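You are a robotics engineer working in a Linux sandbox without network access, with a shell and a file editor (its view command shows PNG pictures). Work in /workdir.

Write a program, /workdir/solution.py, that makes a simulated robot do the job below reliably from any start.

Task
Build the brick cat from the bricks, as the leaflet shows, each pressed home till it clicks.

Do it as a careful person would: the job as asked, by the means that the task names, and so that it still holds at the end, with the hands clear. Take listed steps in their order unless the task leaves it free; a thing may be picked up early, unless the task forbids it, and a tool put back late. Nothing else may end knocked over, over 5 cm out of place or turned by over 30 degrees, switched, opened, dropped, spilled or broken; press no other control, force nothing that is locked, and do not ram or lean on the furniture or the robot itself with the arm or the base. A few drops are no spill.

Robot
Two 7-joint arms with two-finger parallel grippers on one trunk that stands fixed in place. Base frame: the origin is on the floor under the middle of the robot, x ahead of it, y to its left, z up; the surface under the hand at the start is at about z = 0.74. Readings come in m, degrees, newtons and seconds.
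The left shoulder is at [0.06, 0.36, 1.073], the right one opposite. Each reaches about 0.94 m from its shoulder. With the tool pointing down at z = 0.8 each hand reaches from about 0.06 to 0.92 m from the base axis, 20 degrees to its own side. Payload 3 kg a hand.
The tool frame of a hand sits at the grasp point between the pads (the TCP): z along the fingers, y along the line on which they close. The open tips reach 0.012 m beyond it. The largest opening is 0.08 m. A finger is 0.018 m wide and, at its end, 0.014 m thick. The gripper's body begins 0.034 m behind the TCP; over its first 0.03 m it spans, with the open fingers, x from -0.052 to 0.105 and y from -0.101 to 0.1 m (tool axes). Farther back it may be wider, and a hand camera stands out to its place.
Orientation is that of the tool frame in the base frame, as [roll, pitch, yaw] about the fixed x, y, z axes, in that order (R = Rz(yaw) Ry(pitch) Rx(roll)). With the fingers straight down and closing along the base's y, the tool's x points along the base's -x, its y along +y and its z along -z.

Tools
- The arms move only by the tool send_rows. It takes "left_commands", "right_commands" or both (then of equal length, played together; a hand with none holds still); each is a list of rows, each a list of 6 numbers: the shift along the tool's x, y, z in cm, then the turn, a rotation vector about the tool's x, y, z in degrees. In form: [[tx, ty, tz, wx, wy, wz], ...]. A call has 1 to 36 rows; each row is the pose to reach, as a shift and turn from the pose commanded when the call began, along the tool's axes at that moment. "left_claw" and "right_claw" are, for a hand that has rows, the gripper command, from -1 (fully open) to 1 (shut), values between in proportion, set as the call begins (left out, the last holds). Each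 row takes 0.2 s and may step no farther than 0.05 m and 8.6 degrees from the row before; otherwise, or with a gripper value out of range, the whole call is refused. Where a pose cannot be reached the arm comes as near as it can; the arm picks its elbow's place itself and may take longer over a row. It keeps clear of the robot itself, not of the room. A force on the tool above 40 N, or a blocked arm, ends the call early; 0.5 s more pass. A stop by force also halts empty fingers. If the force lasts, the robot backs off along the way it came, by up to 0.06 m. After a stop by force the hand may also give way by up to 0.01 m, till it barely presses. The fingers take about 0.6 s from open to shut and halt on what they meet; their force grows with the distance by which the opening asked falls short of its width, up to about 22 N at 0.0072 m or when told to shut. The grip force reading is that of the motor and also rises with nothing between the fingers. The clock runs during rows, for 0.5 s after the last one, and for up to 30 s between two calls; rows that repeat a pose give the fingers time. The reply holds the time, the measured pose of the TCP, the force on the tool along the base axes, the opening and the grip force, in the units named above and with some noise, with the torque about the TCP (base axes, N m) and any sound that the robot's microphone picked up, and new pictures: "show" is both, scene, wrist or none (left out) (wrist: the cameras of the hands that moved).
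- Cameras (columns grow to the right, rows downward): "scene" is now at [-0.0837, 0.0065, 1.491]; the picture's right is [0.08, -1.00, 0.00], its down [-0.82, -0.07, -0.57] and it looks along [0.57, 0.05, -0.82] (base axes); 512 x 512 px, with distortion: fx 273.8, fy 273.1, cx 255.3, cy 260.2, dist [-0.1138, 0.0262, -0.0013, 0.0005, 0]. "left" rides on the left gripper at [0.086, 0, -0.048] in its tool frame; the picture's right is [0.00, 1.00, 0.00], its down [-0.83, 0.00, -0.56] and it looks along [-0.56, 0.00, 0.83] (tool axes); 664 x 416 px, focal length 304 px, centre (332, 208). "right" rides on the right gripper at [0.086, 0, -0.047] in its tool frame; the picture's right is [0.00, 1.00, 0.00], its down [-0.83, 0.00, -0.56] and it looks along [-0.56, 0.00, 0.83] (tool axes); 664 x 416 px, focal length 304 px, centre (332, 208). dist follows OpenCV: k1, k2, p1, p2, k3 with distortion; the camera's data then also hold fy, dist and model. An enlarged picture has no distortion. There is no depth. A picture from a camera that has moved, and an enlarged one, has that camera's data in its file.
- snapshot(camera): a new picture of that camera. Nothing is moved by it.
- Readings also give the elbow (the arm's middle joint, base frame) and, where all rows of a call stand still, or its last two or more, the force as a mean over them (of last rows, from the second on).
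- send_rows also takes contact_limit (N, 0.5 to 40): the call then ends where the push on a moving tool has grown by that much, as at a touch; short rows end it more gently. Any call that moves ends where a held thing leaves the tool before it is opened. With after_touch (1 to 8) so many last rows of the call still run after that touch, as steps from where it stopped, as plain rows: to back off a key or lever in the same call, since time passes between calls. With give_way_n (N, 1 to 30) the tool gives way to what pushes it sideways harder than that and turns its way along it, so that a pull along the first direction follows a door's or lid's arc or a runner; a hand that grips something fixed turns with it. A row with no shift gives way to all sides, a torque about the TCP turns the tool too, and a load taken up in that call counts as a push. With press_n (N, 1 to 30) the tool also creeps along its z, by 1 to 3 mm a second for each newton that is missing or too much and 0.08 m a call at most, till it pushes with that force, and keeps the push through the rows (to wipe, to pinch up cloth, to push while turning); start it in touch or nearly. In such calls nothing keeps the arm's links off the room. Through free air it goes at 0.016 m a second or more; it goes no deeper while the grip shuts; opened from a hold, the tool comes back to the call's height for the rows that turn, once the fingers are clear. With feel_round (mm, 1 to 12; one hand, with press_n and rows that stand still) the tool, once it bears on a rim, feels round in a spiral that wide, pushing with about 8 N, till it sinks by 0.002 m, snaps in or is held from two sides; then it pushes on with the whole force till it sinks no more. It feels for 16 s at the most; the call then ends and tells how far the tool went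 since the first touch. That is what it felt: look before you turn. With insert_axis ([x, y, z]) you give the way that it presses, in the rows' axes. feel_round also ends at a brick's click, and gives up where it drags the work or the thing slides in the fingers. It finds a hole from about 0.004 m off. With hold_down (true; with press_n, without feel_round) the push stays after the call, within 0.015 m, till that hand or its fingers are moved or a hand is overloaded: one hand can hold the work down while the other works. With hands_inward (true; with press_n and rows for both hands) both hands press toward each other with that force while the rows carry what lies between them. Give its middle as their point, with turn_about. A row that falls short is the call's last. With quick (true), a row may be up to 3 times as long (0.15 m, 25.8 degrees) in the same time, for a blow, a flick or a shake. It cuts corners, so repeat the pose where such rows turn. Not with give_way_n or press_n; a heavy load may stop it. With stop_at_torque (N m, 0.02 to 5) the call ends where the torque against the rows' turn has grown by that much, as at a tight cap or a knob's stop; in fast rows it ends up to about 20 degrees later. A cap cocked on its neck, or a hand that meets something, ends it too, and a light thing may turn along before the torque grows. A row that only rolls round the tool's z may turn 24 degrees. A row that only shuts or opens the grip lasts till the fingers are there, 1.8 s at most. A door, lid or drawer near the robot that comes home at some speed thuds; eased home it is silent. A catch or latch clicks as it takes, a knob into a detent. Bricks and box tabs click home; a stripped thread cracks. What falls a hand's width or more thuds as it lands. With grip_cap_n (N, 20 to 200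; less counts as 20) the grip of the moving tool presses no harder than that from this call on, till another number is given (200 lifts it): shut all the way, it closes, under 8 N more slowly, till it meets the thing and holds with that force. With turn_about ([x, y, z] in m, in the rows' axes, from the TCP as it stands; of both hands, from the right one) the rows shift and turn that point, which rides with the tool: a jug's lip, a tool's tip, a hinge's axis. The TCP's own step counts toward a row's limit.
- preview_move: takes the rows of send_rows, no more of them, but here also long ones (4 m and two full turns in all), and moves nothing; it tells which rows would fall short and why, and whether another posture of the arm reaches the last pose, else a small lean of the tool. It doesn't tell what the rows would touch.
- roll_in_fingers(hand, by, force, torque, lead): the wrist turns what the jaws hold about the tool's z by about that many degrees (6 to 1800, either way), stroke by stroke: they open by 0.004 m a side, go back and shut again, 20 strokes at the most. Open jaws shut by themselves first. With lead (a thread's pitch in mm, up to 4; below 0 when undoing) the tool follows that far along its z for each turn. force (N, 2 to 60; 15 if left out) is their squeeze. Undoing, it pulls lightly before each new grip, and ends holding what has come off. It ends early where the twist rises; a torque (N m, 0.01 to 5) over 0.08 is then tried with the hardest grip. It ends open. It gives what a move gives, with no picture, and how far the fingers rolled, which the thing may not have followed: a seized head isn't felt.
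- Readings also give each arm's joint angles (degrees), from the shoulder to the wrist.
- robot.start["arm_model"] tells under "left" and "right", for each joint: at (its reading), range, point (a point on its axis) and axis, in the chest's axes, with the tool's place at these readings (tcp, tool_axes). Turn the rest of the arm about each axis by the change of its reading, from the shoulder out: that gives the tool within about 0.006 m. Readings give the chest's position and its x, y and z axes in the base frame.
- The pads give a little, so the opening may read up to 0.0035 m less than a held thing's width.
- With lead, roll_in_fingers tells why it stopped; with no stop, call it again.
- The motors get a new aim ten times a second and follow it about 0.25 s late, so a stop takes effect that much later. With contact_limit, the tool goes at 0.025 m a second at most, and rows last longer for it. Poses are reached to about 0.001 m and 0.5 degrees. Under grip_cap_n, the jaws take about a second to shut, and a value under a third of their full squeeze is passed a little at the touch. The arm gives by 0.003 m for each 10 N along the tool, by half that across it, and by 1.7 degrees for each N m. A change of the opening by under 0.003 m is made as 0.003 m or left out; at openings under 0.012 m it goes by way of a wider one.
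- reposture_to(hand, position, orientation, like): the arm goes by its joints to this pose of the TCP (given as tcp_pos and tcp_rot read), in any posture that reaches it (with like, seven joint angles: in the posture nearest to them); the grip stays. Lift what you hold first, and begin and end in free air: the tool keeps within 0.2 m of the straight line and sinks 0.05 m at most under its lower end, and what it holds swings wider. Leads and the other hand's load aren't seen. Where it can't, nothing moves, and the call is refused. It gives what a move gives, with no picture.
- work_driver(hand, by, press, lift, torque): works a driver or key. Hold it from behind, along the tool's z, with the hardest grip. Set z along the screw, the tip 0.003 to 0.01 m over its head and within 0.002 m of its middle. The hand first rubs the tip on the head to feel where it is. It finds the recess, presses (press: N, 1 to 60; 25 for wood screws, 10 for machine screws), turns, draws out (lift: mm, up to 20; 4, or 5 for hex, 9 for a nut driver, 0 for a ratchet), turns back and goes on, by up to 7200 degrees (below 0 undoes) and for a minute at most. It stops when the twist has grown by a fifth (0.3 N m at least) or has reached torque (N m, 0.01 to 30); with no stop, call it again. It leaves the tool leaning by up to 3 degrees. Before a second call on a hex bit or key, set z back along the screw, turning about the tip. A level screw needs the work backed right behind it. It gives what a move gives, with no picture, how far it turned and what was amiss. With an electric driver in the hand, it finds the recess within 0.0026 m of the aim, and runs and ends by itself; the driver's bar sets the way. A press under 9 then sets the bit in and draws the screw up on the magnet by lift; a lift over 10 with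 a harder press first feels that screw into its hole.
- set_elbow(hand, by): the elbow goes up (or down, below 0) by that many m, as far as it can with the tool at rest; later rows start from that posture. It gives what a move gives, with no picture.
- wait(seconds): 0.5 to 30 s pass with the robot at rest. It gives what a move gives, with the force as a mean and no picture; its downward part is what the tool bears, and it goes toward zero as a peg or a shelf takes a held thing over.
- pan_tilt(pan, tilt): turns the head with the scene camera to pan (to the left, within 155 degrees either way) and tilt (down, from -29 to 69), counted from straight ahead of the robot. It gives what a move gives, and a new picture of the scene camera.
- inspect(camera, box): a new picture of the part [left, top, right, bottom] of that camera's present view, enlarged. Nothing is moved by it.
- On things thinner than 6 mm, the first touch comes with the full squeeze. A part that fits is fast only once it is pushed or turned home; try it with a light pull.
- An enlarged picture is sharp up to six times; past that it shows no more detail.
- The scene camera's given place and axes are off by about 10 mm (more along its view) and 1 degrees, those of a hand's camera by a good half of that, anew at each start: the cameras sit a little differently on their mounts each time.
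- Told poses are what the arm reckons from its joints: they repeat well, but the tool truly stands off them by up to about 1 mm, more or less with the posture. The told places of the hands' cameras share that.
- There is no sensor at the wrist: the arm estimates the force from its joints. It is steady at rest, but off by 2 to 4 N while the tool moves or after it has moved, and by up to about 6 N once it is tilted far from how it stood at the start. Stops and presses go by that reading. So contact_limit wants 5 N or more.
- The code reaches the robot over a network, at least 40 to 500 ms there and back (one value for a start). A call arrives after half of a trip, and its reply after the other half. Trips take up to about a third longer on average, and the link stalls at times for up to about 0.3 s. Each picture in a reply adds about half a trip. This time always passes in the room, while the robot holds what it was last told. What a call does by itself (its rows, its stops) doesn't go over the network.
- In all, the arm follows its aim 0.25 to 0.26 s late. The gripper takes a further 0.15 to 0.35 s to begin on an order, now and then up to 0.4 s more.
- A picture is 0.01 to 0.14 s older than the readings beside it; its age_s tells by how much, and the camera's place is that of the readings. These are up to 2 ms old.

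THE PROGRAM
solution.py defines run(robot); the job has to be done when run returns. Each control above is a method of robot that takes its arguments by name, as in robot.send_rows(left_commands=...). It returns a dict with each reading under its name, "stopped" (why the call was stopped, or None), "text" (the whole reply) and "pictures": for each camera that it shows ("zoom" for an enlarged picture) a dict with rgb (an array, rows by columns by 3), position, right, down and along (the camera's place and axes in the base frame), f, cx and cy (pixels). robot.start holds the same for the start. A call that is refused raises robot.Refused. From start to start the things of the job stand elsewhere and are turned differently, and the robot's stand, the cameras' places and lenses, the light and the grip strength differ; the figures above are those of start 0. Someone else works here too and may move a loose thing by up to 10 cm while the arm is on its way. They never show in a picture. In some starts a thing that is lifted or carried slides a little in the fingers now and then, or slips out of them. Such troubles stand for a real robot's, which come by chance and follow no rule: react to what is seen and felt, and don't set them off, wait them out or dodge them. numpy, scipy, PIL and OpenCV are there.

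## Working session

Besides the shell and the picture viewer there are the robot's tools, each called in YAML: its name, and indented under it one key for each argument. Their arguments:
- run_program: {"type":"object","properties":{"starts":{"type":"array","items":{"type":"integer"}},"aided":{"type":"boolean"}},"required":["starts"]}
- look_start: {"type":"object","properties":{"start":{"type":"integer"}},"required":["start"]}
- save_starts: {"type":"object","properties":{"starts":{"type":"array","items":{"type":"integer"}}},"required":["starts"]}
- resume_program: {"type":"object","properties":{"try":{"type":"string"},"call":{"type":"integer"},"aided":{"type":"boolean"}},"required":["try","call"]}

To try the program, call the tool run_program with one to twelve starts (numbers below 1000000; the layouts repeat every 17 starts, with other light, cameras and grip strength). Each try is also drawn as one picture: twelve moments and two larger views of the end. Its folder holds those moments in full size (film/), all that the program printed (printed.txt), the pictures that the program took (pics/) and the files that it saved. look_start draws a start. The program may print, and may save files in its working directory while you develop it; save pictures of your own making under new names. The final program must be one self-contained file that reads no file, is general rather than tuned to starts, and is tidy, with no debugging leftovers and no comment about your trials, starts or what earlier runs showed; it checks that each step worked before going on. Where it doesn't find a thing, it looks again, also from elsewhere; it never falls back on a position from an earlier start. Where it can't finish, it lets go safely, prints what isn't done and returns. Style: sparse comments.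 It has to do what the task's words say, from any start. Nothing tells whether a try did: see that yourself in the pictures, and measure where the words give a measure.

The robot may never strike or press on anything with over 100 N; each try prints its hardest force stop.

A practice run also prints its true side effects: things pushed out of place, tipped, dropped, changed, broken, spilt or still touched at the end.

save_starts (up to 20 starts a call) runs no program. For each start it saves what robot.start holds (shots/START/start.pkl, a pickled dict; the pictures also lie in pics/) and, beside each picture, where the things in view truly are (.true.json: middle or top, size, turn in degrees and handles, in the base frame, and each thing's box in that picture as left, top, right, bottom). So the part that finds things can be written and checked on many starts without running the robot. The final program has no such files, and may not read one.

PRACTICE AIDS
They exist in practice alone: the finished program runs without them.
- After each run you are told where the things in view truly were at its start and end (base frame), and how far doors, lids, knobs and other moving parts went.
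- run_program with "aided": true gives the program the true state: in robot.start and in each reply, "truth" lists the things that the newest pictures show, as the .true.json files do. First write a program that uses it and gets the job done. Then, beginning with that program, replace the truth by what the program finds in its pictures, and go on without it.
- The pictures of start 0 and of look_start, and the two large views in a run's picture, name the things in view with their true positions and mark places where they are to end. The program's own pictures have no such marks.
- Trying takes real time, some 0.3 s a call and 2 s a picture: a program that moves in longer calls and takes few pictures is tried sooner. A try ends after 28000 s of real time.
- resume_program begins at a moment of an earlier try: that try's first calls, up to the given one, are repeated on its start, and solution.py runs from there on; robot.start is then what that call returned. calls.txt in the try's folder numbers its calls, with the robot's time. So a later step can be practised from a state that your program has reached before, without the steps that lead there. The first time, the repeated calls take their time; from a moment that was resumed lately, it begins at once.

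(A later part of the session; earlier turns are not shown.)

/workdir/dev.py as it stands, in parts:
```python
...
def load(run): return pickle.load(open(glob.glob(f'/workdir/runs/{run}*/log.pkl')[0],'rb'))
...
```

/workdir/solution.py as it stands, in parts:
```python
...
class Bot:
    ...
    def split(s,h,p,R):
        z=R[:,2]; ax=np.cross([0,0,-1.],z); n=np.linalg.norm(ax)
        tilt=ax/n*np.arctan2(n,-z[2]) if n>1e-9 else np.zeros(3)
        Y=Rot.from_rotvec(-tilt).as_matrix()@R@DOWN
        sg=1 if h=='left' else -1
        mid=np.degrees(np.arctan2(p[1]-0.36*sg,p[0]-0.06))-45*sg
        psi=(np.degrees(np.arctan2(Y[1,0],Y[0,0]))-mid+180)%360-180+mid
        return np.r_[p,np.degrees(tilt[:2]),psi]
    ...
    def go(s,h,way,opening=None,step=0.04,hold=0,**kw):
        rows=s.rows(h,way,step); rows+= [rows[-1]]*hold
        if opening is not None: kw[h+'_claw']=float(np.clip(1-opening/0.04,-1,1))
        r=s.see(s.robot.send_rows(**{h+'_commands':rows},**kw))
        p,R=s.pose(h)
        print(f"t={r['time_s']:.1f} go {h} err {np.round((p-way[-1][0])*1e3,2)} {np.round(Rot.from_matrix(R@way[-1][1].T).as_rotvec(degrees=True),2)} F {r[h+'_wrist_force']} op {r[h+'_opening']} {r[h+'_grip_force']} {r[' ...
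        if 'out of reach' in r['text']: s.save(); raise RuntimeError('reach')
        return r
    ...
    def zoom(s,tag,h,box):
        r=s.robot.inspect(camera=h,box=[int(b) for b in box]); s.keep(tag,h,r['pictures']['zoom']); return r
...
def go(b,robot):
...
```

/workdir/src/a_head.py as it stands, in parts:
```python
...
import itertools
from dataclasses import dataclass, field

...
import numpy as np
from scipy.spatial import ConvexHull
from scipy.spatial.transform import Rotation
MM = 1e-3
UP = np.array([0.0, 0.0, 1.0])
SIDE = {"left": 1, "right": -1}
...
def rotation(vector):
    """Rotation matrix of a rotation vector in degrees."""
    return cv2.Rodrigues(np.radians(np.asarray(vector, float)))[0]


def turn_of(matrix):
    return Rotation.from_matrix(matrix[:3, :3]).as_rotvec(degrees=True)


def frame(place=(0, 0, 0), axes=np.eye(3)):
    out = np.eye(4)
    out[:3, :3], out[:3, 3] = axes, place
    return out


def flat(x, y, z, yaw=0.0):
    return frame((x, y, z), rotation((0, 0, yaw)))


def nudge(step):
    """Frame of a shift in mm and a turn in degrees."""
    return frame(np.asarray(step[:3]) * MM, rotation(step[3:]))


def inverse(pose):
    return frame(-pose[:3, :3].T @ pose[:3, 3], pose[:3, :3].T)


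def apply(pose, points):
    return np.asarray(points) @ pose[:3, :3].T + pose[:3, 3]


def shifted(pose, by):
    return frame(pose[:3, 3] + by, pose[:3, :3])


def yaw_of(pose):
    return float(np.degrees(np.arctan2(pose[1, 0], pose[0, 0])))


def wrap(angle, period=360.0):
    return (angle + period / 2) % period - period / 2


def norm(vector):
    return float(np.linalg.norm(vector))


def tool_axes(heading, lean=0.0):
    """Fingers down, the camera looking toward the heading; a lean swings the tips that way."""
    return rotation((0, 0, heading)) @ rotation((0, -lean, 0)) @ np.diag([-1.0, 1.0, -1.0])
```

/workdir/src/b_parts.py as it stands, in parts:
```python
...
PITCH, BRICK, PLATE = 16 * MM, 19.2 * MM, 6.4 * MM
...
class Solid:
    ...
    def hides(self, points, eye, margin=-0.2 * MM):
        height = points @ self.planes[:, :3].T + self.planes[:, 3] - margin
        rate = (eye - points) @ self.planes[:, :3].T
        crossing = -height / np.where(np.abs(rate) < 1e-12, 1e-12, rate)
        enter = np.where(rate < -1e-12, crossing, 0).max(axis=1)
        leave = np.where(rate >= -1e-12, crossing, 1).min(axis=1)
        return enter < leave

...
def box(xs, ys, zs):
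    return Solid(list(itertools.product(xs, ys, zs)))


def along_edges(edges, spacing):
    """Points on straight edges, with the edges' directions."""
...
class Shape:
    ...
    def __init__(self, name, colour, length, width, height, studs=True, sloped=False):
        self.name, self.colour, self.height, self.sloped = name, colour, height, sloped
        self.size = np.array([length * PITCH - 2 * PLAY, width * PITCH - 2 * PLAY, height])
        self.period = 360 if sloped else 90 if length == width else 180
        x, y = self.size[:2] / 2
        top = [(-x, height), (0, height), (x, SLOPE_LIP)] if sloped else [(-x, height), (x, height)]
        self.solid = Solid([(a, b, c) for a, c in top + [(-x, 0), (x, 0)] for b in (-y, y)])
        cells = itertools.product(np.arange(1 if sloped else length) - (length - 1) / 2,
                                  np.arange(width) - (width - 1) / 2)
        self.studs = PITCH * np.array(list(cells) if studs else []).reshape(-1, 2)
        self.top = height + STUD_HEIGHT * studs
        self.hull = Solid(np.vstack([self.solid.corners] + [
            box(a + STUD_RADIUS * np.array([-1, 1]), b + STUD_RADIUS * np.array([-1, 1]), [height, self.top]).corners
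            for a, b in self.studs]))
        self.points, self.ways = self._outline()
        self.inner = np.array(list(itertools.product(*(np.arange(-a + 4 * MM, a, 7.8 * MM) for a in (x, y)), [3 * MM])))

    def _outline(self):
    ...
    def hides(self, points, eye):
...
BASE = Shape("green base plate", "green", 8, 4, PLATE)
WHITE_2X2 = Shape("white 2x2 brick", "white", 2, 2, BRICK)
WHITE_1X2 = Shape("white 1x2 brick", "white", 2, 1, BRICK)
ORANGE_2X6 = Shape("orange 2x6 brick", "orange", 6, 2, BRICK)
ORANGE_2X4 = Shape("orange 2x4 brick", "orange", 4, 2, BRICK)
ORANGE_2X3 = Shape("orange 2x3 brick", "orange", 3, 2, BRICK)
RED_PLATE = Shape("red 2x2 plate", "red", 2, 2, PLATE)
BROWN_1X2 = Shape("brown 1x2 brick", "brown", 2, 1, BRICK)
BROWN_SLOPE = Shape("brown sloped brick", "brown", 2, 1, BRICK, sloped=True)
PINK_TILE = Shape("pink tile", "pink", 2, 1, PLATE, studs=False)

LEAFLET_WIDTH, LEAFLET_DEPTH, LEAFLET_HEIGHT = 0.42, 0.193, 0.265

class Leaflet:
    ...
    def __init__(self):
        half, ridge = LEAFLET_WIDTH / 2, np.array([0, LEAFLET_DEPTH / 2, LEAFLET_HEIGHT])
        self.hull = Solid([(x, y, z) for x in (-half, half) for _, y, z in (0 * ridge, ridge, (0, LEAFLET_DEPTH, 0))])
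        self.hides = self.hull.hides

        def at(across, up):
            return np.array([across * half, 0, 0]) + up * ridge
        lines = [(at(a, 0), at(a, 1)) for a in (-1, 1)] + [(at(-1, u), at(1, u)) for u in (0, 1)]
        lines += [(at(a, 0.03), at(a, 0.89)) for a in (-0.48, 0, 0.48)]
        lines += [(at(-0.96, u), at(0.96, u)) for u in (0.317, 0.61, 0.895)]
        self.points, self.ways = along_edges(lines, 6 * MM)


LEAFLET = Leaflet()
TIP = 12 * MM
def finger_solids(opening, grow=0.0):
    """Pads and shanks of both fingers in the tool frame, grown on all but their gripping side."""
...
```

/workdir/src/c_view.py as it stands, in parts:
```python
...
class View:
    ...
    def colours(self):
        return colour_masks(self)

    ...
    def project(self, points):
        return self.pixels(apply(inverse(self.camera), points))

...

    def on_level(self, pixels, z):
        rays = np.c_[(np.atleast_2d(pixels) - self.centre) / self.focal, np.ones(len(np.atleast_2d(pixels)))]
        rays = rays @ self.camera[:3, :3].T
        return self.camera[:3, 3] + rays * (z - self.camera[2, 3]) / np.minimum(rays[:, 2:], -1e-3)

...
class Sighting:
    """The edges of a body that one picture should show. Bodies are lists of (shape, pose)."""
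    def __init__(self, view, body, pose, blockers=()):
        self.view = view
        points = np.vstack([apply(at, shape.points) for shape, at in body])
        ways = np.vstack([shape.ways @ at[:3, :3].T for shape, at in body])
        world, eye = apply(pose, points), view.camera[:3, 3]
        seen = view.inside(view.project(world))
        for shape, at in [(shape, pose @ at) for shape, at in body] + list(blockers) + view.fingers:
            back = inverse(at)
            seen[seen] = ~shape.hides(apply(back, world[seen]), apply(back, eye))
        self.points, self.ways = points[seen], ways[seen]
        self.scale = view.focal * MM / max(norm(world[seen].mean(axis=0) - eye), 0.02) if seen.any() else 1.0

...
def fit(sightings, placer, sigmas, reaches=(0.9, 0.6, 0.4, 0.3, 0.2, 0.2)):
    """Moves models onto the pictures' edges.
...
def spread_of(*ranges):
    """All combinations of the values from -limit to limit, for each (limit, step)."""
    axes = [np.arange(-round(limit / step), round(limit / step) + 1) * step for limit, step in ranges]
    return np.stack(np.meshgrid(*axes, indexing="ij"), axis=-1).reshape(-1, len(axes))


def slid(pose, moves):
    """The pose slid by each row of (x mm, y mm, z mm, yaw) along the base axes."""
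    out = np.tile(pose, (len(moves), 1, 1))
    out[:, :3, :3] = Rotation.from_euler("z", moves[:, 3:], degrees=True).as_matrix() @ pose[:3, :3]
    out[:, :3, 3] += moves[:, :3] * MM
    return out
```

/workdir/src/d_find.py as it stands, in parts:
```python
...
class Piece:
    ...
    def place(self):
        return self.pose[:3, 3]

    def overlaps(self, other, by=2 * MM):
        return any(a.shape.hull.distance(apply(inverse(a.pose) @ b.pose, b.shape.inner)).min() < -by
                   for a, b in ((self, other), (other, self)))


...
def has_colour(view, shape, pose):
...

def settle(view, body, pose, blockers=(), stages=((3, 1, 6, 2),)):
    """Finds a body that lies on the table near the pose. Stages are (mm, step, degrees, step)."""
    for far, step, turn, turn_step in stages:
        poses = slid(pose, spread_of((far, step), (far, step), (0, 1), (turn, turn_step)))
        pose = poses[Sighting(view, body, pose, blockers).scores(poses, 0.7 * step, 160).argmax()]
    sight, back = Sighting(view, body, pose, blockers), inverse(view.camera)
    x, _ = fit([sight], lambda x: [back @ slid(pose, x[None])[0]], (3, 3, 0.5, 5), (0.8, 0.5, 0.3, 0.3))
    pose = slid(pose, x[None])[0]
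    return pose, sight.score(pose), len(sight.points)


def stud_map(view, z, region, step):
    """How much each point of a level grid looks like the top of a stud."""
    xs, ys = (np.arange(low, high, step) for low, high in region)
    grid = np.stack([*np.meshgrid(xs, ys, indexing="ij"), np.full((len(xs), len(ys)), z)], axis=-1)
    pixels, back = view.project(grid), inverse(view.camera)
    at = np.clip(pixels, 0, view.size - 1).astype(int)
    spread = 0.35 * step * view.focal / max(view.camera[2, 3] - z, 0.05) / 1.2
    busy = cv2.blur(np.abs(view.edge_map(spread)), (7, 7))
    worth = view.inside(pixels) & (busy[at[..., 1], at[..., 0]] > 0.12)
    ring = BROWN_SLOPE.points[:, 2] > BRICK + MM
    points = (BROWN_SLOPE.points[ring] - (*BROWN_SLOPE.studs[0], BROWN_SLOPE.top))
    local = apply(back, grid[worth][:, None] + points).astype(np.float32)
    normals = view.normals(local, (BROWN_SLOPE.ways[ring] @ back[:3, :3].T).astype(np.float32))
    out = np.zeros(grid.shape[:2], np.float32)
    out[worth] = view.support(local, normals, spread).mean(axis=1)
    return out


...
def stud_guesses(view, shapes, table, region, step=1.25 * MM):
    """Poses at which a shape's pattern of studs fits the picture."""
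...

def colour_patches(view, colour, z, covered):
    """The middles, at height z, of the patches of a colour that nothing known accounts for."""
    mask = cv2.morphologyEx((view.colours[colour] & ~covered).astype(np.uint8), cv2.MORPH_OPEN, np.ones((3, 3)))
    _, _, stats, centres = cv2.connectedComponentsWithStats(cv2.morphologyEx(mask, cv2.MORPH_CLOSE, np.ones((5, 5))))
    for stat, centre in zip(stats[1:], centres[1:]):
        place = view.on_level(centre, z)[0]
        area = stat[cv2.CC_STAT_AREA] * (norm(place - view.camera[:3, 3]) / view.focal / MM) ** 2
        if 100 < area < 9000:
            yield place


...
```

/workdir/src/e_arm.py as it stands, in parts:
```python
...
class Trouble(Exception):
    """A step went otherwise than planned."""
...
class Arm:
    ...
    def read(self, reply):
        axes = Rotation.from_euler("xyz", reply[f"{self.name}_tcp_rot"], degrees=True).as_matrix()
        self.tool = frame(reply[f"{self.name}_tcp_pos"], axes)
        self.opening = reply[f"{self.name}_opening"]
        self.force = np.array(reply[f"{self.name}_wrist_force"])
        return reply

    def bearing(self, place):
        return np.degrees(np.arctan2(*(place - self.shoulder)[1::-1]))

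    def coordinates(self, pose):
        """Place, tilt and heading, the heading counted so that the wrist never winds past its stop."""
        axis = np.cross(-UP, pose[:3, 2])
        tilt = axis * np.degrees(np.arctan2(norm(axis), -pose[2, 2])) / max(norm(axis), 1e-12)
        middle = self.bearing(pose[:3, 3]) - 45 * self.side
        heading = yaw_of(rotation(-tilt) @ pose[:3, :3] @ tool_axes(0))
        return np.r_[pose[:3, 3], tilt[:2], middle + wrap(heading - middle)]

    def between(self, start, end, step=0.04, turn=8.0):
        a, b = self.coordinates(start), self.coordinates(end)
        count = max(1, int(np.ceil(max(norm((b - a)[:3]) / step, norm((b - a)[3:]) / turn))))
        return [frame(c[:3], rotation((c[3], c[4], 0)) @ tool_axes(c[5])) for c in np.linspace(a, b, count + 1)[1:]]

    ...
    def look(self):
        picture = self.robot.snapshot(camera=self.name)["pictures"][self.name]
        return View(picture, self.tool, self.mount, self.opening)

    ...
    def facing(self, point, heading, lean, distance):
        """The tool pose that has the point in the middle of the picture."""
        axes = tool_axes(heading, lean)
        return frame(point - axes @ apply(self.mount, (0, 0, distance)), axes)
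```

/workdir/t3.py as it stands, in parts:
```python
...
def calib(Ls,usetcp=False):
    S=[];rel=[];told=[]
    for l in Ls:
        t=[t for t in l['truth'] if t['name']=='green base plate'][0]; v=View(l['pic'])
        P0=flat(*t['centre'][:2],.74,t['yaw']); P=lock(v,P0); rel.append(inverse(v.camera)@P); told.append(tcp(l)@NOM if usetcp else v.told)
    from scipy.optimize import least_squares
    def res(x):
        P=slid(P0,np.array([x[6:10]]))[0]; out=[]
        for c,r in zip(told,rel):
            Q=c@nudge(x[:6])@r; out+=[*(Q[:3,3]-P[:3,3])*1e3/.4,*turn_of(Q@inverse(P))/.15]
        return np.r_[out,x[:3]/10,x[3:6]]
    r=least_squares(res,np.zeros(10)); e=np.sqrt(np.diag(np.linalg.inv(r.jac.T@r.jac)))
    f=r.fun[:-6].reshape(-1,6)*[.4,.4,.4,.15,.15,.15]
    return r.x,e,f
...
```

View /workdir/pics/s.png

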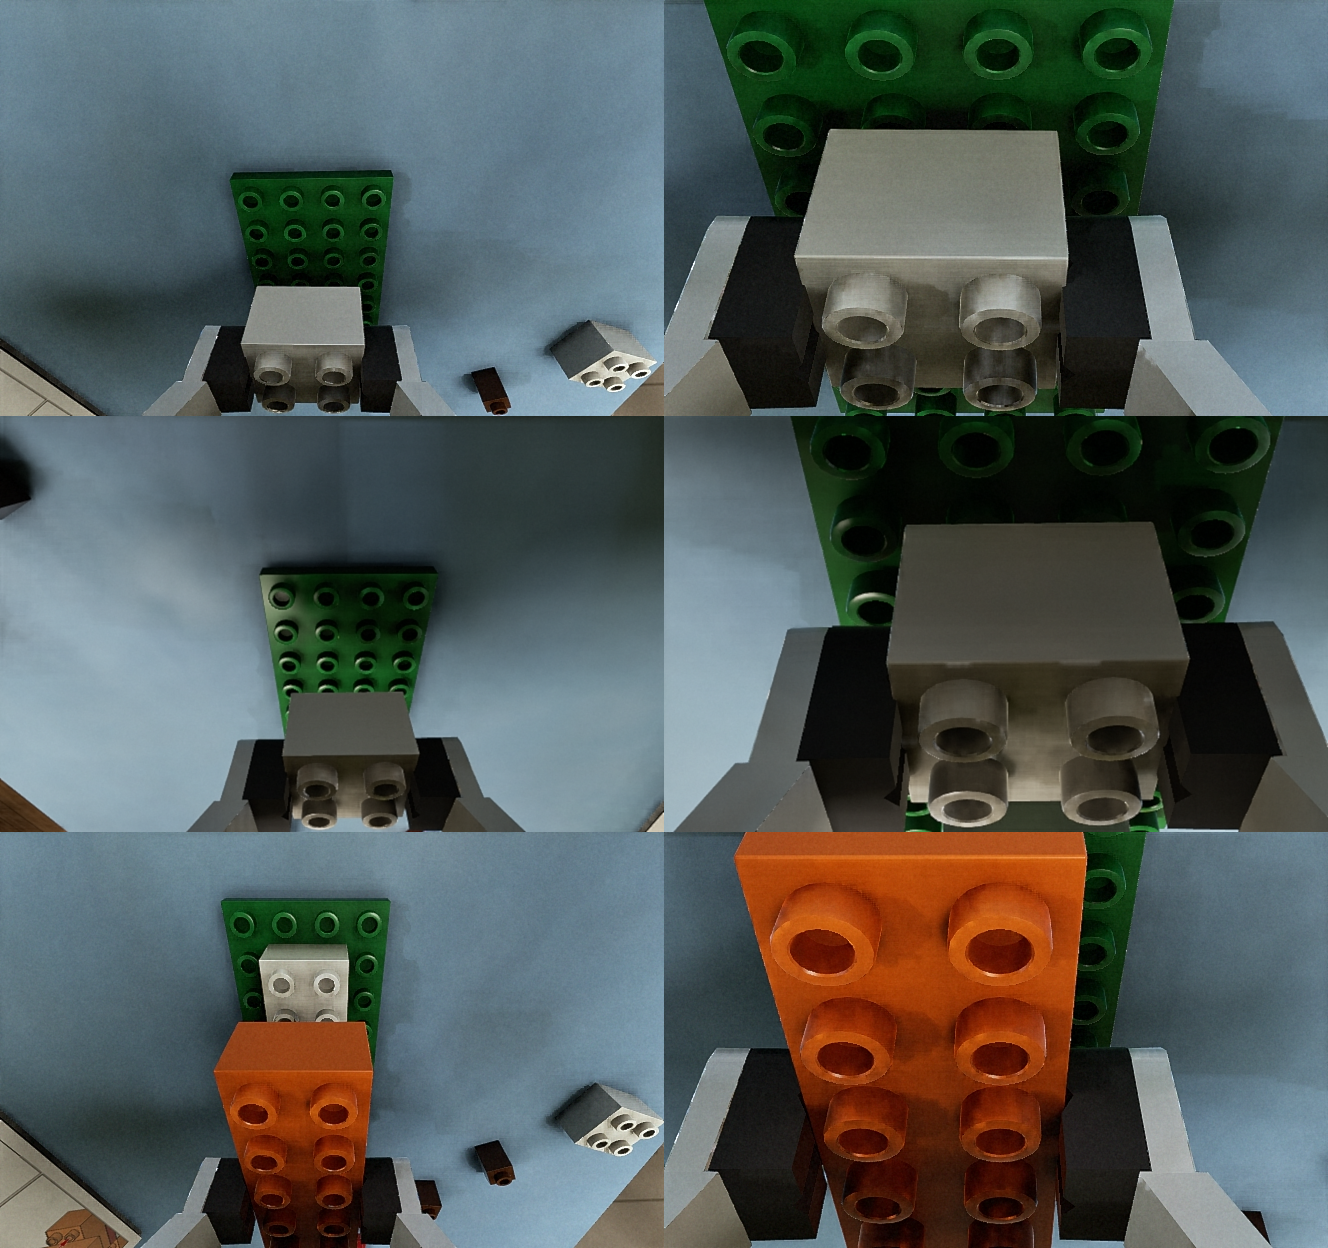

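```bash
cd /workdir; python - <<'E'
import re
s=open('src/d_find.py').read()
a=s.index('def settle('); b=s.index('def stud_map(')
s=s[:a]+'''def alone(shape):
    return [(shape, np.eye(4))]


def search(view, body, pose, blockers, stages, deep=0):
    """The best match near the pose. Stages are (mm, step, degrees, step); deep is how far off the camera may be."""
    for far, step, turn, turn_step in stages:
        moves = spread_of((far, step), (far, step), (min(deep, 3 * far), 3 * step), (turn, turn_step))
        ray = pose[:3, 3] - view.camera[:3, 3]
        moves[:, :2] += moves[:, 2:3] * ray[:2] / ray[2]
        poses = slid(pose, moves)
        pose = poses[Sighting(view, body, pose, blockers).scores(poses, 0.7 * step, 200).argmax()]
    return pose


def settle(view, body, pose, blockers=(), stages=((3, 1, 6, 2),)):
    """Finds a body that stands on the table near the pose. Returns its pose, score and number of edge points."""
    pose = search(view, body, pose, blockers, stages)
    sight, back = Sighting(view, body, pose, blockers), inverse(view.camera)
    x, _ = fit([sight], lambda x: [back @ slid(pose, x[None])[0]], (3, 3, 0.3, 5), (0.8, 0.5, 0.3, 0.3))
    found = slid(pose, x[None])[0]
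    return shifted(found, -x[2] * MM * UP), sight.score(found), len(sight.points)


def refine(views, body, pose, blockers, sigmas):
    """Fits all six ways in which a body may be off. Returns its pose and score."""
    sights = [Sighting(view, body, pose, blockers) for view in views]
    backs = [inverse(view.camera) @ pose for view in views]
    x, _ = fit(sights, lambda x: [back @ nudge(x) for back in backs], sigmas)
    return pose @ nudge(x), max(sight.score(pose @ nudge(x)) for sight in sights)


def in_full_view(view, piece, blockers):
    """Whether the piece and a strip round it are to be seen."""
    half = piece.shape.size[:2] / 2 + 6 * MM
    rim = apply(piece.pose, [(i * half[0], j * half[1], z) for i in (-1, 0, 1) for j in (-1, 0, 1)
                             for z in (0, piece.shape.top)])
    return view.inside(view.project(rim)).all() and not view.hidden(rim, blockers).any()


'''+s[b:]
a=s.index('def colour_patches(')
s=s[:a]+'''def colour_patches(view, colour, z, areas):
    """Rough poses of the patches of a colour at height z whose size in square mm lies within the limits."""
    mask = cv2.morphologyEx(view.colours[colour].astype(np.uint8), cv2.MORPH_OPEN, np.ones((3, 3)))
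    mask = cv2.morphologyEx(mask, cv2.MORPH_CLOSE, np.ones((5, 5)))
    for outline in cv2.findContours(mask, cv2.RETR_EXTERNAL, cv2.CHAIN_APPROX_SIMPLE)[0]:
        middle, sides, yaw = cv2.minAreaRect((view.on_level(outline[:, 0], z)[:, :2] / MM).astype(np.float32))
        if areas[0] < sides[0] * sides[1] < areas[1]:
            yield flat(*np.array(middle) * MM, z, yaw + 90 * (sides[0] < sides[1]))


def on_same_studs(piece, shapes):
    """The other readings of a piece's studs: other parts, or the same one a row further."""
    for shape, turn in itertools.product(shapes, (0, 90)):
        if shape.top == piece.shape.top and not shape.sloped and turn < shape.period:
            studs = shape.studs @ rotation((0, 0, turn))[:2, :2].T
            shifts, shared = np.unique((piece.shape.studs[:, None] - studs).reshape(-1, 2).round(5) + 0.0,
                                       axis=0, return_counts=True)
            for shift in shifts[shared >= 0.66 * min(len(studs), len(piece.shape.studs))]:
                yield shape, piece.pose @ flat(*shift, 0, turn)


def find_pieces(view, shapes, table, region, known=()):
    """All parts of these shapes that stand upright on the table. Known things are (shape, pose)."""
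    def is_free(pose):
        inside = all(low < value < high for value, (low, high) in zip(pose[:3, 3], region))
        return inside and not view.hidden(apply(pose, [(0, 0, 5 * MM), (0, 0, 15 * MM)]), known).all()

    def tried(guesses):
        for shape, pose, stages in guesses:
            pose, score, count = settle(view, alone(shape), pose, known, stages)
            if score > 0.3 and count > 0.3 * len(shape.points) and has_colour(view, shape, pose):
                yield Piece(shape, pose, score, (score - 0.22) * count)

    rough = []
    for shape, poses in stud_guesses(view, [shape for shape in shapes if len(shape.studs)], table, region):
        if is_free(poses[0]):
            sights = [Sighting(view, alone(shape), pose, known) for pose in poses[::10]]
            scores = np.concatenate([sight.scores(poses[10 * i:10 * i + 10], 0.8) for i, sight in enumerate(sights)])
            if scores.max() > 0.15:
                rough.append(Piece(shape, poses[scores.argmax()], scores.max()))
    rough.sort(key=lambda piece: -piece.score)
    guesses = [(shape, piece.pose, ((2, 1, 6, 3),)) for shape in shapes
               for piece in [piece for piece in rough if piece.shape is shape][:12]]
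    if PINK_TILE in shapes:
        patches = [shifted(pose, -PLATE * UP) for pose in colour_patches(view, "pink", table + PLATE, (100, 3000))]
        guesses += [(PINK_TILE, pose @ flat(0, 0, 0, turn), ((8, 2, 30, 6), (2, 1, 6, 3)))
                    for pose in patches if is_free(pose) for turn in (0, 60, 120)]
    found = sift(tried(guesses))
    others = [(shape, pose, ()) for piece in found if not piece.shape.sloped
              for shape, pose in on_same_studs(piece, shapes)
              if Sighting(view, alone(shape), pose, known).scores([pose], 0.4)[0] > 0.5 * piece.score]
    return sift(found + list(tried(others)))


def sift(pieces):
    """Of pieces that take up the same room, keeps the one with the most evidence."""
    kept = []
    for piece in sorted(pieces, key=lambda piece: -piece.weight):
        if not any(piece.overlaps(other) for other in kept):
            kept.append(piece)
    return kept


def find_base(view, body, table, blockers=(), deep=0):
    """The pose and score of the base plate, with what is built on it, wherever it lies in the view."""
    best = np.eye(4), 0.0
    for patch in colour_patches(view, "green", table + PLATE, (2500, 16000)):
        for turn in (0, 180)[:len(body)]:
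            pose = patch @ flat(0, 0, -PLATE, turn)
            pose = search(view, body, pose, blockers, ((20, 2, 9, 3), (2, 0.7, 2, 0.7)), deep)
            for cell in spread_of((2, 1), (1, 1), (0, 1)):
                moved = pose @ flat(*cell * PITCH)
                score = Sighting(view, body, moved, blockers).scores([moved], 0.5)[0]
                if score > best[1]:
                    best = moved, score
    return best


def find_leaflet(views, table):
    """The pose of the leaflet, which faces the robot from behind the bricks, and how well it fits."""
    pose = flat(0.94, 0, table, -90)
    for far, wide, step, turn, turn_step in ((180, 280, 10, 36, 3), (12, 12, 3, 3, 1), (3, 3, 1, 1, 0.5)):
        poses = slid(pose, spread_of((far, step), (wide, step), (0, 1), (turn, turn_step)))
        scores = 0
        for view in views:
            sight = Sighting(view, alone(LEAFLET), pose)
            sight.points, sight.ways = LEAFLET.points, LEAFLET.ways
            sight.scale = view.focal * MM / norm(pose[:3, 3] - view.camera[:3, 3])
            scores = scores + sight.scores(poses, 0.6 * step, 130 if step > 5 else None) / len(views)
        pose = poses[scores.argmax()]
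    return pose, float(scores.max())
'''
open('src/d_find.py','w').write(s)
s=open('src/c_view.py').read()
s=s.replace('''    def on_level(self''','''    def hidden(self, points, blockers):
        hidden = np.zeros(len(points), bool)
        for shape, at in itertools.chain(blockers, self.fingers):
            back = inverse(at)
            hidden[~hidden] = shape.hides(apply(back, points[~hidden]), apply(back, self.camera[:3, 3]))
        return hidden

    def on_level(self''')
s=s.replace('''        for shape, at in [(shape, pose @ at) for shape, at in body] + list(blockers) + view.fingers:
            back = inverse(at)
            seen[seen] = ~shape.hides(apply(back, world[seen]), apply(back, eye))
''','''        seen[seen] = ~view.hidden(world[seen], [(shape, pose @ at) for shape, at in body] + list(blockers))
''')
open('src/c_view.py','w').write(s)
s=open('src/b_parts.py').read()
s=s.replace('''        self.points, self.ways = self._outline()
''','''        self.points, self.ways = self._outline()
        self.skin = np.vstack([self.solid.corners, self.points[::2]])
''')
s=s.replace('''        self.points, self.ways = along_edges(lines, 6 * MM)
''','''        self.points, self.ways = along_edges(lines, 6 * MM)
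        self.skin = np.array([at(a, u) for a in np.linspace(-1, 1, 61) for u in np.linspace(0, 1, 41)])
''')
s=s.replace('''LEAFLET_WIDTH, LEAFLET_DEPTH, LEAFLET_HEIGHT =''','''LOOSE_SHAPES = [WHITE_2X2, WHITE_1X2, ORANGE_2X6, ORANGE_2X4, ORANGE_2X3, RED_PLATE, BROWN_1X2, BROWN_SLOPE, PINK_TILE]

# The leaflet's steps: studs toward the nose and sideways from the plate's middle, height in plates, turn.
CAT = [(shape, flat(ahead * PITCH, aside * PITCH, level * PLATE, turn)) for shape, ahead, aside, level, turn in (
    (WHITE_2X2, 2, 0, 1, 0), (WHITE_2X2, -2, 0, 1, 0),
    (ORANGE_2X6, 0, 0, 4, 0),
    (ORANGE_2X4, -1, 0, 7, 0), (WHITE_2X2, 2, 0, 7, 0),
    (RED_PLATE, 2, 0, 10, 0),
    (BROWN_1X2, -2.5, 0, 10, 90),
    (ORANGE_2X3, 2.5, 0, 11, 0), (WHITE_1X2, -2.5, 0, 13, 90),
    (ORANGE_2X4, 2, 0, 14, 90),
    (PINK_TILE, 3.5, 0, 14, 90),
    (BROWN_SLOPE, 2, 1.5, 17, 0), (BROWN_SLOPE, 2, -1.5, 17, 0))]

LEAFLET_WIDTH, LEAFLET_DEPTH, LEAFLET_HEIGHT =''')
open('src/b_parts.py','w').write(s)
s=open('src/a_head.py').read()
s=s.replace('from dataclasses import dataclass, field','from dataclasses import dataclass').replace('from scipy.spatial import ConvexHull','from scipy.optimize import least_squares\nfrom scipy.spatial import ConvexHull')
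open('src/a_head.py','w').write(s)
E
cat > src/f_plan.py <<'E'


# ---------------------------------------------------------------- planning grips

HAND_BODY = box((-0.052, 0.105), (-0.101, 0.101), (-0.3, -0.034))
GAPE, RELEASE = 10 * MM, 6 * MM


@functools.lru_cache(maxsize=200)
def fingers_at(opening_mm):
    return finger_solids(opening_mm * MM)


class Room:
    """What stands on the table, as points for a hand to keep clear of. Things are (shape, pose)."""

    def __init__(self, table, things):
        self.table = table
        self.points = np.vstack([np.zeros((0, 3))] + [apply(at, shape.skin) for shape, at in things])

    def near(self, pose, radius):
        return apply(inverse(pose), self.points[((self.points[:, :2] - pose[:2, 3]) ** 2).sum(axis=1) < radius ** 2])

    def clearance(self, tool, opening, load=None):
        """The gap round the fingers and their load; the hand's body is given 5 mm more."""
        body = min(HAND_BODY.distance(self.near(tool, 0.2)).min(initial=1),
                   apply(tool, HAND_BODY.corners)[:, 2].min() - self.table)
        points = self.near(tool, 0.1)
        gaps = [solid.distance(points).min(initial=1) for solid in fingers_at(round(opening / MM))]
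        if load:
            gaps.append(load.shape.hull.distance(apply(inverse(load.pose), points)).min(initial=1))
        return min(body - 5 * MM, *gaps)

    def gap(self, shape, pose):
        return shape.hull.distance(self.near(pose, 0.13)).min(initial=1)


@dataclass(eq=False)
class Grip:
    tool: np.ndarray
    width: float
    cost: float


@functools.cache
def grips(shape, leaning=False):
    """The ways to hold a part, best first. Leaning ones reach farther but only serve to shift it."""
    found = []
    leans = [(0, 0)] if not leaning else itertools.product((0, -8, 8, -15, 15, -22, -28), (0, -7, 7, -13, 13))
    for (pitch, roll), heading in itertools.product(leans, (0, 90, 180, 270)):
        along, across = shape.size[:2][::-1 if heading % 180 else 1]
        if across > FULL_OPENING - GAPE or (shape.sloped and heading % 180):
            continue
        middle = -5 * MM * np.cos(np.radians(heading)) * shape.sloped
        far = along / 2 - 3 * MM if leaning else min(along / 2 - 3 * MM, 8 * MM)
        for offset in MM * spread_of((80, 4 if along < 0.05 else 8))[:, 0]:
            for tips in (1 * MM,) if shape.height < BRICK else (3 * MM, 8 * MM):
                axes = tool_axes(0, pitch) @ rotation((roll, 0, 0))
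                lowest = min(apply(frame(axes=axes), solid.corners)[:, 2].min() for solid in finger_solids(across + GAPE))
                tool = flat(0, 0, 0, heading) @ frame((middle + offset, 0, tips - lowest), axes)
                pads = apply(tool, [(0, side * across / 2, TIP) for side in (-1, 1)])[:, 2].max()
                if abs(middle + offset) <= far and pads < 0.8 * shape.height:
                    cost = abs(offset) / (4 * MM) + tips / (5 * MM) + 0.3 * abs(pitch) + 0.8 * abs(roll)
                    found.append(Grip(tool, across, cost + across / 0.05))
    return sorted(found, key=lambda grip: grip.cost)


def strain(arm, room, tool, opening):
    """How awkward a pose is for the arm: infinite if it is out of reach or the hand would touch something."""
    slack = arm.slack(tool)
    if slack < 0 or (gap := room.clearance(tool, opening)) < 1.2 * MM:
        return np.inf
    off_side = max(0, -arm.side * tool[1, 3]) / 0.05
    return 3 * max(0, 1 - slack / 0.025) + 6 * max(0, 1 - gap / (5 * MM)) + off_side


@dataclass(eq=False)
class Plan:
    cost: float
    arm: Arm
    grip: Grip
    goal: np.ndarray


def plan_move(arms, piece, goals, room, leaning=False):
    """The best hand, grip and goal for taking a piece to one of the goals, which come best first; or None."""
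    best = Plan(np.inf, None, None, None)
    for grip, arm in itertools.product(grips(piece.shape, leaning), arms):
        if grip.cost >= best.cost:
            break
        pick = piece.pose @ grip.tool
        cost = grip.cost + strain(arm, room, pick, grip.width + GAPE)
        for goal in goals if cost < best.cost else ():
            put = goal @ grip.tool
            swing = abs(arm.coordinates(put)[5] - arm.coordinates(pick)[5]) / 120
            total = cost + swing + strain(arm, room, put, grip.width + RELEASE)
            if total < best.cost:
                best = Plan(total, arm, grip, goal)
    return best if best.arm else None


def turns_of(shape, pose):
    return [pose @ flat(0, 0, 0, turn) for turn in range(0, 360, shape.period)]
E
cat > src/g_table.py <<'E'


# ---------------------------------------------------------------- keeping track of the table

TABLE_HEIGHT = 0.74
WORK_AREA = ((0.45, 1.02), (-0.5, 0.55))
# Lookouts are camera places with the tool's heading and lean; y and heading are mirrored for the right hand.
LOOKOUTS = [(0.59, 0.17, 1.0, 0, -14), (0.69, 0.2, 1.0, 0, -8), (0.66, 0.04, 0.96, 0, -8), (0.6, 0.33, 0.96, 0, -12),
            (0.72, 0.3, 0.94, 0, 0), (0.54, 0.06, 0.96, 0, -14), (0.68, 0.24, 0.98, -70, -10), (0.66, 0.06, 1.0, 60, -10)]
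CALIBRATION_VIEWS = [(40, 0, 0.17), (-25, 20, 0.2), (-90, 0, 0.15), (-140, 0, 0.17)]


def fit_mount(cameras, plates, table, table_sigma):
    """The camera's offset from its told mount that makes all views of the plate agree."""
    rough = cameras[0] @ plates[0]

    def plate(x):
        return flat(*rough[:2, 3] + x[6:8] * MM, table + x[8] * MM, yaw_of(rough) + x[9])

    def misfits(x):
        gaps = [inverse(plate(x)) @ camera @ nudge(x[:6]) @ seen for camera, seen in zip(cameras, plates)]
        return np.r_[np.ravel([np.r_[gap[:3, 3] / MM / 0.4, turn_of(gap) / 0.15] for gap in gaps]),
                     x[:3] / 10, x[3:6], x[8] / table_sigma]

    result = least_squares(misfits, np.zeros(10))
    return nudge(result.x[:6]), plate(result.x), np.abs(result.fun).max()


class Bench:
    """The table as far as it is known, and the arms' ways over it."""

    def __init__(self, robot):
        self.arms = [Arm(robot, name) for name in SIDE]
        self.table = TABLE_HEIGHT
        self.base = self.leaflet = None
        self.done = 0
        self.loose = []

    def cat(self, steps=None):
        return alone(BASE) + CAT[:self.done if steps is None else steps]

    def fixtures(self, base=None, steps=None):
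        base = self.base if base is None else base
        built = [(shape, base @ at) for shape, at in self.cat(steps)] if base is not None else []
        return built + [(LEAFLET, self.leaflet)] * (self.leaflet is not None)

    def things(self, but=None):
        return self.fixtures() + [(piece.shape, piece.pose) for piece in self.loose if piece is not but]

    def room(self, but=None):
        return Room(self.table, self.things(but))

    def travel(self, arm, goal, opening=None):
        """Takes a hand and its load to the goal by the lowest clear way; the other hand makes room first."""
        for other in self.arms:
            if other is not arm and goal is not arm.home and norm(other.tool[:3, 3] - other.home[:3, 3]) > 0.02:
                self.travel(other, other.home)
        room, width = self.room(), max(opening or 0, arm.opening)
        ends = [arm.tool, goal]
        for rise, back in sorted(itertools.product(np.arange(0, 0.2, 0.015), (0, 0.06)), key=sum):
            height = max(end[2, 3] for end in ends) + rise
            high = [shifted(end, (0, 0, height - end[2, 3])) for end in ends]
            if back:
                high[1:1] = [shifted(end, (-back, 0, 0)) for end in high]
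            poses = [high[0]] + [pose for leg in itertools.pairwise(high) for pose in arm.between(*leg, 0.015, 6)]
            if all(room.clearance(pose, width, arm.held) > 8 * MM for pose in poses):
                way = [pose for last, pose in itertools.pairwise([arm.tool, *high, goal]) if not np.allclose(last, pose)]
                return arm.go(*way or [goal], step=0.03 if arm.held else 0.04, opening=opening)
        raise Trouble("there is no clear way for the hand")

    def lookouts(self, count=None):
        """Takes the hands to their lookouts in turn, the two main ones of each first."""
        turns = [(arm, lookout) for part in (LOOKOUTS[:2], LOOKOUTS[2:count]) for arm in self.arms for lookout in part]
        for arm, (x, y, z, heading, lean) in turns:
            pose = arm.facing(np.array([x, y * arm.side, z]), heading * arm.side, lean, 0)
            if arm.slack(pose) > 0 and self.room().clearance(pose, FULL_OPENING) > 0.015:
                self.travel(arm, pose, FULL_OPENING)
                yield arm, arm.look()

    def get_bearings(self):
        """Finds the leaflet and the base plate roughly, then measures how the cameras really sit."""
        views = []
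        for arm in self.arms:
            self.travel(arm, arm.facing(np.array([0.55, 0.12 * arm.side, 1.04]), 0, 0, 0), FULL_OPENING)
            views.append(arm.look())
        self.leaflet = find_leaflet(views, self.table)[0]
        for view in itertools.chain(views, (view for _, view in self.lookouts())):
            pose, score = find_base(view, self.cat(), self.table, deep=18)
            if score > 0.25:
                self.base = flat(*pose[:2, 3], self.table, wrap(yaw_of(pose) + 90, 180) - 90)
                break
        else:
            raise Trouble("the base plate is not to be seen")
        for arm, table_sigma in zip(self.arms[::-1], (4, 1)):
            self.calibrate(arm, table_sigma)
        for arm, view in zip(self.arms, views):
            view.camera = view.tool @ arm.mount
        self.leaflet = find_leaflet(views, self.table)[0]

    def calibrate(self, arm, table_sigma):
        for attempt in range(3):
            cameras, plates = [], []
            for heading, lean, distance in CALIBRATION_VIEWS:
                for nearer in np.arange(0.01, 0.1, 0.015):
                    aim = self.base[:3, 3] - nearer * rotation((0, 0, arm.bearing(self.base[:3, 3])))[:, 0]
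                    pose = arm.facing(aim, (heading + 10 * attempt) * arm.side, lean, distance)
                    if arm.slack(pose) > 8 * MM and self.room().clearance(pose, FULL_OPENING) > 0.025:
                        break
                else:
                    continue
                self.travel(arm, pose)
                view = arm.look()
                plate, score = find_base(view, self.cat(), self.table, deep=18)
                if score > 0.25:
                    plate = plate @ flat(0, 0, 0, 180 * (abs(wrap(yaw_of(plate) - yaw_of(self.base))) > 90))
                    plate, _ = refine([view], self.cat(), plate, (), (5, 5, 5, 2, 2, 2))
                    self.base = flat(*plate[:2, 3], self.table, yaw_of(plate))
                    cameras.append(view.camera)
                    plates.append(inverse(view.camera) @ plate)
            if len(plates) > 2:
                offset, plate, misfit = fit_mount(cameras, plates, self.table, table_sigma)
                if misfit < 4:
                    arm.mount, self.base, self.table = arm.mount @ offset, plate, plate[2, 3]
                    return
        raise Trouble(f"the {arm.name} camera's views of the base plate do not agree")

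    def wanted(self):
        return [shape for shape, _ in CAT[self.done:]]

    def missing(self):
        return [shape for shape in set(self.wanted())
                if sum(piece.shape is shape for piece in self.loose) < self.wanted().count(shape)]

    def take_stock(self, arm, view, region=WORK_AREA):
        """Brings the list of loose parts up to date with a view; what is new is checked on an enlarged picture."""
        fixtures, shapes = self.fixtures(), [shape for shape in LOOSE_SHAPES if shape in self.wanted()]
        for piece in [piece for piece in self.loose if in_full_view(view, piece, fixtures)]:
            piece.pose, score, _ = settle(view, alone(piece.shape), piece.pose, self.things(piece))
            if score < 0.27:
                self.loose.remove(piece)
        for piece in find_pieces(view, shapes, self.table, region, fixtures):
            if in_full_view(view, piece, fixtures) and not any(piece.matches(other) for other in self.loose):
                reach = piece.shape.size[:2].max() / 2 + 0.025
                close = arm.zoom(view, piece.place + spread_of((reach, reach), (reach, reach), (0, 1)) + 0.01 * UP)
                around = [(middle - reach, middle + reach) for middle in piece.place[:2]]
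                for found in find_pieces(close, shapes, self.table, around, fixtures):
                    if found.overlaps(piece) and found.score > 0.36:
                        self.loose = [other for other in self.loose if not other.overlaps(found)] + [found]

    def survey(self):
        """Looks over the table until every part that is still wanted has been seen."""
        for arm, view in self.lookouts():
            self.take_stock(arm, view)
            if not self.missing():
                return
E
python - <<'E'
s=open('/workdir/src/d_find.py').read()
s=s.replace('''    def overlaps(self''','''    def matches(self, other):
        turn = wrap(yaw_of(self.pose) - yaw_of(other.pose), self.shape.period)
        return self.shape is other.shape and norm(self.place - other.place) < 4 * MM and abs(turn) < 8

    def overlaps(self''')
open('/workdir/src/d_find.py','w').write(s)
E
cat > exp/tail.py <<'E'


import pickle, time, traceback, os
np.set_printoptions(precision=2, suppress=True, linewidth=200)
class Proxy:
    def __init__(s, robot, n=0):
        s._r, s.start, s.Refused, s.n, s.log = robot, robot.start, robot.Refused, n, {}
        s.log[n] = ('start', {}, s.strip(robot.start))
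    def strip(s, r):
        r = dict(r); r['pictures'] = {k: {a: b for a, b in p.items() if a != 'rgb'} for k, p in (r.get('pictures') or {}).items()}; return r
    def __getattr__(s, name):
        def call(**kw):
            r = getattr(s._r, name)(**kw); s.n += 1; s.log[s.n] = (name, kw, s.strip(r))
            extra = [l for l in r['text'].split('\n') if l.startswith(('heard', 'stopped', 'the ')) or 'reach' in l or 'short' in l]
            if extra: say(s, name, extra)
            return r
        return call
LOG = []
def say(p, *a):
    LOG.append(f'[{p.n}] ' + ' '.join(str(x) for x in a))
def pp(P): return f'({P[0,3]*1e3:.1f},{P[1,3]*1e3:.1f},{P[2,3]*1e3:.1f}|{yaw_of(P):.1f})'
def six(P): return np.r_[P[:3, 3] / MM, turn_of(P)]
def state(b):
    return dict(table=b.table, base=b.base, leaflet=b.leaflet, done=b.done, loose=[(p.shape.name, p.pose, p.score) for p in b.loose],
                mounts=[a.mount for a in b.arms], held=[a.held and (a.held.shape.name, a.held.pose) for a in b.arms])
def restore(b, d):
    S = {s.name: s for s in LOOSE_SHAPES + [BASE]}
    b.table, b.base, b.leaflet, b.done = d['table'], d['base'], d['leaflet'], d['done']
    b.loose = [Piece(S[n], P, sc) for n, P, sc in d['loose']]
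    for a, m, h in zip(b.arms, d['mounts'], d['held']): a.mount = m; a.held = h and Piece(S[h[0]], h[1])
STATES = {}
def watch(p, owner, name, show):
    f = getattr(owner, name) if owner else globals()[name]
    def g(*a, **k):
        t = time.time()
        try: r = f(*a, **k)
        except Trouble as e:
            say(p, name, 'TROUBLE', e); raise
        m = show(r, *a)
        if m is not None: say(p, name, f'{time.time()-t:.0f}s', m)
        return r
    if owner: setattr(owner, name, g)
    else: globals()[name] = g
def harness(robot, job, n=0):
    p = Proxy(robot, n); t = time.time()
    try: job(p)
    except BaseException: say(p, traceback.format_exc()); print(traceback.format_exc()[-900:])
    finally:
        say(p, f'real {time.time()-t:.0f}s cpu {time.process_time():.0f}s')
        pickle.dump(dict(calls=p.log, states=STATES), open('log.pkl', 'wb')); open('log.txt', 'w').write('\n'.join(LOG) + '\n')
E
cat > exp/survey.py <<'E'
def run(robot):
    def job(p):
        watch(p, None, 'find_leaflet', lambda r, *a: f'{pp(r[0] @ flat(0,.0965,0))} {r[1]:.2f}')
        watch(p, None, 'find_base', lambda r, *a: f'{pp(r[0])} {r[1]:.2f}')
        watch(p, None, 'fit_mount', lambda r, *a: f'{six(r[0])} {pp(r[1])} {r[2]:.2f}')
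        watch(p, Bench, 'take_stock', lambda r, b, *a: f'{len(b.loose)} {[s.name for s in b.missing()][:3]}')
        b = Bench(p); b.get_bearings(); STATES[p.n] = state(b); b.survey(); STATES[p.n] = state(b)
        for q in b.loose: say(p, q.shape.name, pp(q.pose), f'{q.score:.2f}')
    harness(robot, job)
E
cat src/*.py exp/tail.py exp/survey.py > solution.py; python -c "import solution"
```

```text
(no output)
```

run_program:
  starts: [13,35]

```text
start 13: the program ran to its end; ended at 12 s after 8 calls; force stops 0; side effects: none; picture: runs/011_start13/film.png
truly, at the start (base frame, m): green base plate middle [0.704, 0.038, 0.745], turned -89.0 degrees; white two-by-two brick middle [0.699, -0.097, 0.752], turned 81.0 degrees; white two-by-two brick middle [0.624, 0.096, 0.752], turned 117.0 degrees; orange two-by-six brick middle [0.775, -0.172, 0.752], turned 95.0 degrees; orange two-by-four brick middle [0.728, -0.272, 0.752], turned 92.0 degrees; white two-by-two brick middle [0.715, 0.184, 0.752], turned 61.0 degrees; red two-by-two building plate middle [0.781, 0.254, 0.745], turned 101.0 degrees; brown one-by-two brick middle [0.724, -0.16, 0.752], turned 94.0 degrees; orange two-by-three brick middle [0.878, 0.29, 0.752], turned 53.0 degrees; white one-by-two brick middle [0.643, 0.321, 0.752], turned 76.0 degrees; orange two-by-four brick middle [0.73, 0.276, 0.752], turned -89.0 degrees; pink one-by-two building tile middle [0.582, -0.113, 0.743], turned -68.0 degrees; brown one-by-two sloped brick middle [0.771, 0.188, 0.752], turned 126.0 degrees; brown one-by-two sloped brick middle [0.613, 0.232, 0.752], turned 64.0 degrees; leaflet middle [0.933, -0.072, 0.873], turned -85.0 degrees
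truly, at the end (base frame, m): green base plate middle [0.704, 0.038, 0.745], turned -89.0 degrees; white two-by-two brick middle [0.699, -0.097, 0.752], turned 81.0 degrees; white two-by-two brick middle [0.624, 0.096, 0.752], turned 117.0 degrees; orange two-by-six brick middle [0.775, -0.172, 0.752], turned 95.0 degrees; orange two-by-four brick middle [0.728, -0.272, 0.752], turned 92.0 degrees; white two-by-two brick middle [0.715, 0.184, 0.752], turned 61.0 degrees; red two-by-two building plate middle [0.781, 0.254, 0.745], turned 101.0 degrees; brown one-by-two brick middle [0.724, -0.16, 0.752], turned 94.0 degrees; orange two-by-three brick middle [0.878, 0.29, 0.752], turned 53.0 degrees; white one-by-two brick middle [0.643, 0.321, 0.752], turned 76.0 degrees; orange two-by-four brick middle [0.73, 0.276, 0.752], turned -89.0 degrees; pink one-by-two building tile middle [0.582, -0.113, 0.743], turned -68.0 degrees; brown one-by-two sloped brick middle [0.771, 0.188, 0.752], turned 126.0 degrees; brown one-by-two sloped brick middle [0.613, 0.232, 0.752], turned 64.0 degrees; leaflet middle [0.933, -0.072, 0.873], turned -85.0 degrees
 last):
  File "solution.py", line 1024, in harness
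    try: job(p)
         ~~~^^^
  File "solution.py", line 1035, in job
    b = Bench(p); b.get_bearings(); STATES[p.n] = state(b); b.survey(); STATES[p.n] = state(b)
                  ~~~~~~~~~~~~~~^^
  File "solution.py", line 911, in get_bearings
    pose, score = find_base(view, self.cat(), self.table, deep=18)
                  ~~~~~~~~~^^^^^^^^^^^^^^^^^^^^^^^^^^^^^^^^^^^^^^^
  File "solution.py", line 1014, in g
    try: r = f(*a, **k)
             ~^^^^^^^^^
  File "solution.py", line 608, in find_base
    pose = search(view, body, pose, blockers, ((20, 2, 9, 3), (2, 0.7, 2, 0.7)), deep)
  File "solution.py", line 458, in search
    moves[:, :2] += moves[:, 2:3] * ray[:2] / ray[2]
numpy._core._exceptions._UFuncOutputCastingError: Cannot cast ufunc 'add' output from dtype('float64') to dtype('int64') with casting rule 'same_kind'

start 35: the program ran to its end; ended at 10 s after 8 calls; force stops 0; side effects: none; picture: runs/011_start35/film.png
truly, at the start (base frame, m): green base plate middle [0.692, -0.029, 0.745], turned -107.0 degrees; white two-by-two brick middle [0.788, -0.029, 0.752], turned 86.0 degrees; white two-by-two brick middle [0.68, 0.076, 0.752], turned 82.0 degrees; orange two-by-six brick middle [0.789, -0.233, 0.752], turned 98.0 degrees; orange two-by-four brick middle [0.787, -0.121, 0.752], turned 105.0 degrees; white two-by-two brick middle [0.762, 0.21, 0.752], turned 54.0 degrees; red two-by-two building plate middle [0.785, 0.271, 0.745], turned 93.0 degrees; brown one-by-two brick middle [0.732, -0.168, 0.752], turned 110.0 degrees; orange two-by-three brick middle [0.883, 0.296, 0.752], turned 117.0 degrees; white one-by-two brick middle [0.629, 0.328, 0.752], turned 93.0 degrees; orange two-by-four brick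 middle [0.712, 0.302, 0.752], turned -59.0 degrees; pink one-by-two building tile middle [0.565, -0.08, 0.743], turned -99.0 degrees; brown one-by-two sloped brick middle [0.592, 0.049, 0.752], turned 53.0 degrees; brown one-by-two sloped brick middle [0.708, 0.222, 0.752], turned 71.0 degrees
truly, at the end (base frame, m): green base plate middle [0.692, -0.029, 0.745], turned -107.0 degrees; white two-by-two brick middle [0.788, -0.029, 0.752], turned 86.0 degrees; white two-by-two brick middle [0.68, 0.076, 0.752], turned 82.0 degrees; orange two-by-six brick middle [0.789, -0.233, 0.752], turned 98.0 degrees; orange two-by-four brick middle [0.787, -0.121, 0.752], turned 105.0 degrees; white two-by-two brick middle [0.762, 0.21, 0.752], turned 54.0 degrees; red two-by-two building plate middle [0.785, 0.271, 0.745], turned 93.0 degrees; brown one-by-two brick middle [0.732, -0.168, 0.752], turned 110.0 degrees; orange two-by-three brick middle [0.883, 0.296, 0.752], turned 117.0 degrees; white one-by-two brick middle [0.629, 0.328, 0.752], turned 93.0 degrees; orange two-by-four brick middle [0.712, 0.302, 0.752], turned -59.0 degrees; pink one-by-two building tile middle [0.565, -0.08, 0.743], turned -99.0 degrees; brown one-by-two sloped brick middle [0.592, 0.049, 0.752], turned 53.0 degrees; brown one-by-two sloped brick middle [0.708, 0.222, 0.752], turned 71.0 degrees; leaflet middle [0.967, 0.018, 0.873], turned -99.0 degrees
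 last):
  File "solution.py", line 1024, in harness
    try: job(p)
         ~~~^^^
  File "solution.py", line 1035, in job
    b = Bench(p); b.get_bearings(); STATES[p.n] = state(b); b.survey(); STATES[p.n] = state(b)
                  ~~~~~~~~~~~~~~^^
  File "solution.py", line 911, in get_bearings
    pose, score = find_base(view, self.cat(), self.table, deep=18)
                  ~~~~~~~~~^^^^^^^^^^^^^^^^^^^^^^^^^^^^^^^^^^^^^^^
  File "solution.py", line 1014, in g
    try: r = f(*a, **k)
             ~^^^^^^^^^
  File "solution.py", line 608, in find_base
    pose = search(view, body, pose, blockers, ((20, 2, 9, 3), (2, 0.7, 2, 0.7)), deep)
  File "solution.py", line 458, in search
    moves[:, :2] += moves[:, 2:3] * ray[:2] / ray[2]
numpy._core._exceptions._UFuncOutputCastingError: Cannot cast ufunc 'add' output from dtype('float64') to dtype('int64') with casting rule 'same_kind'
```

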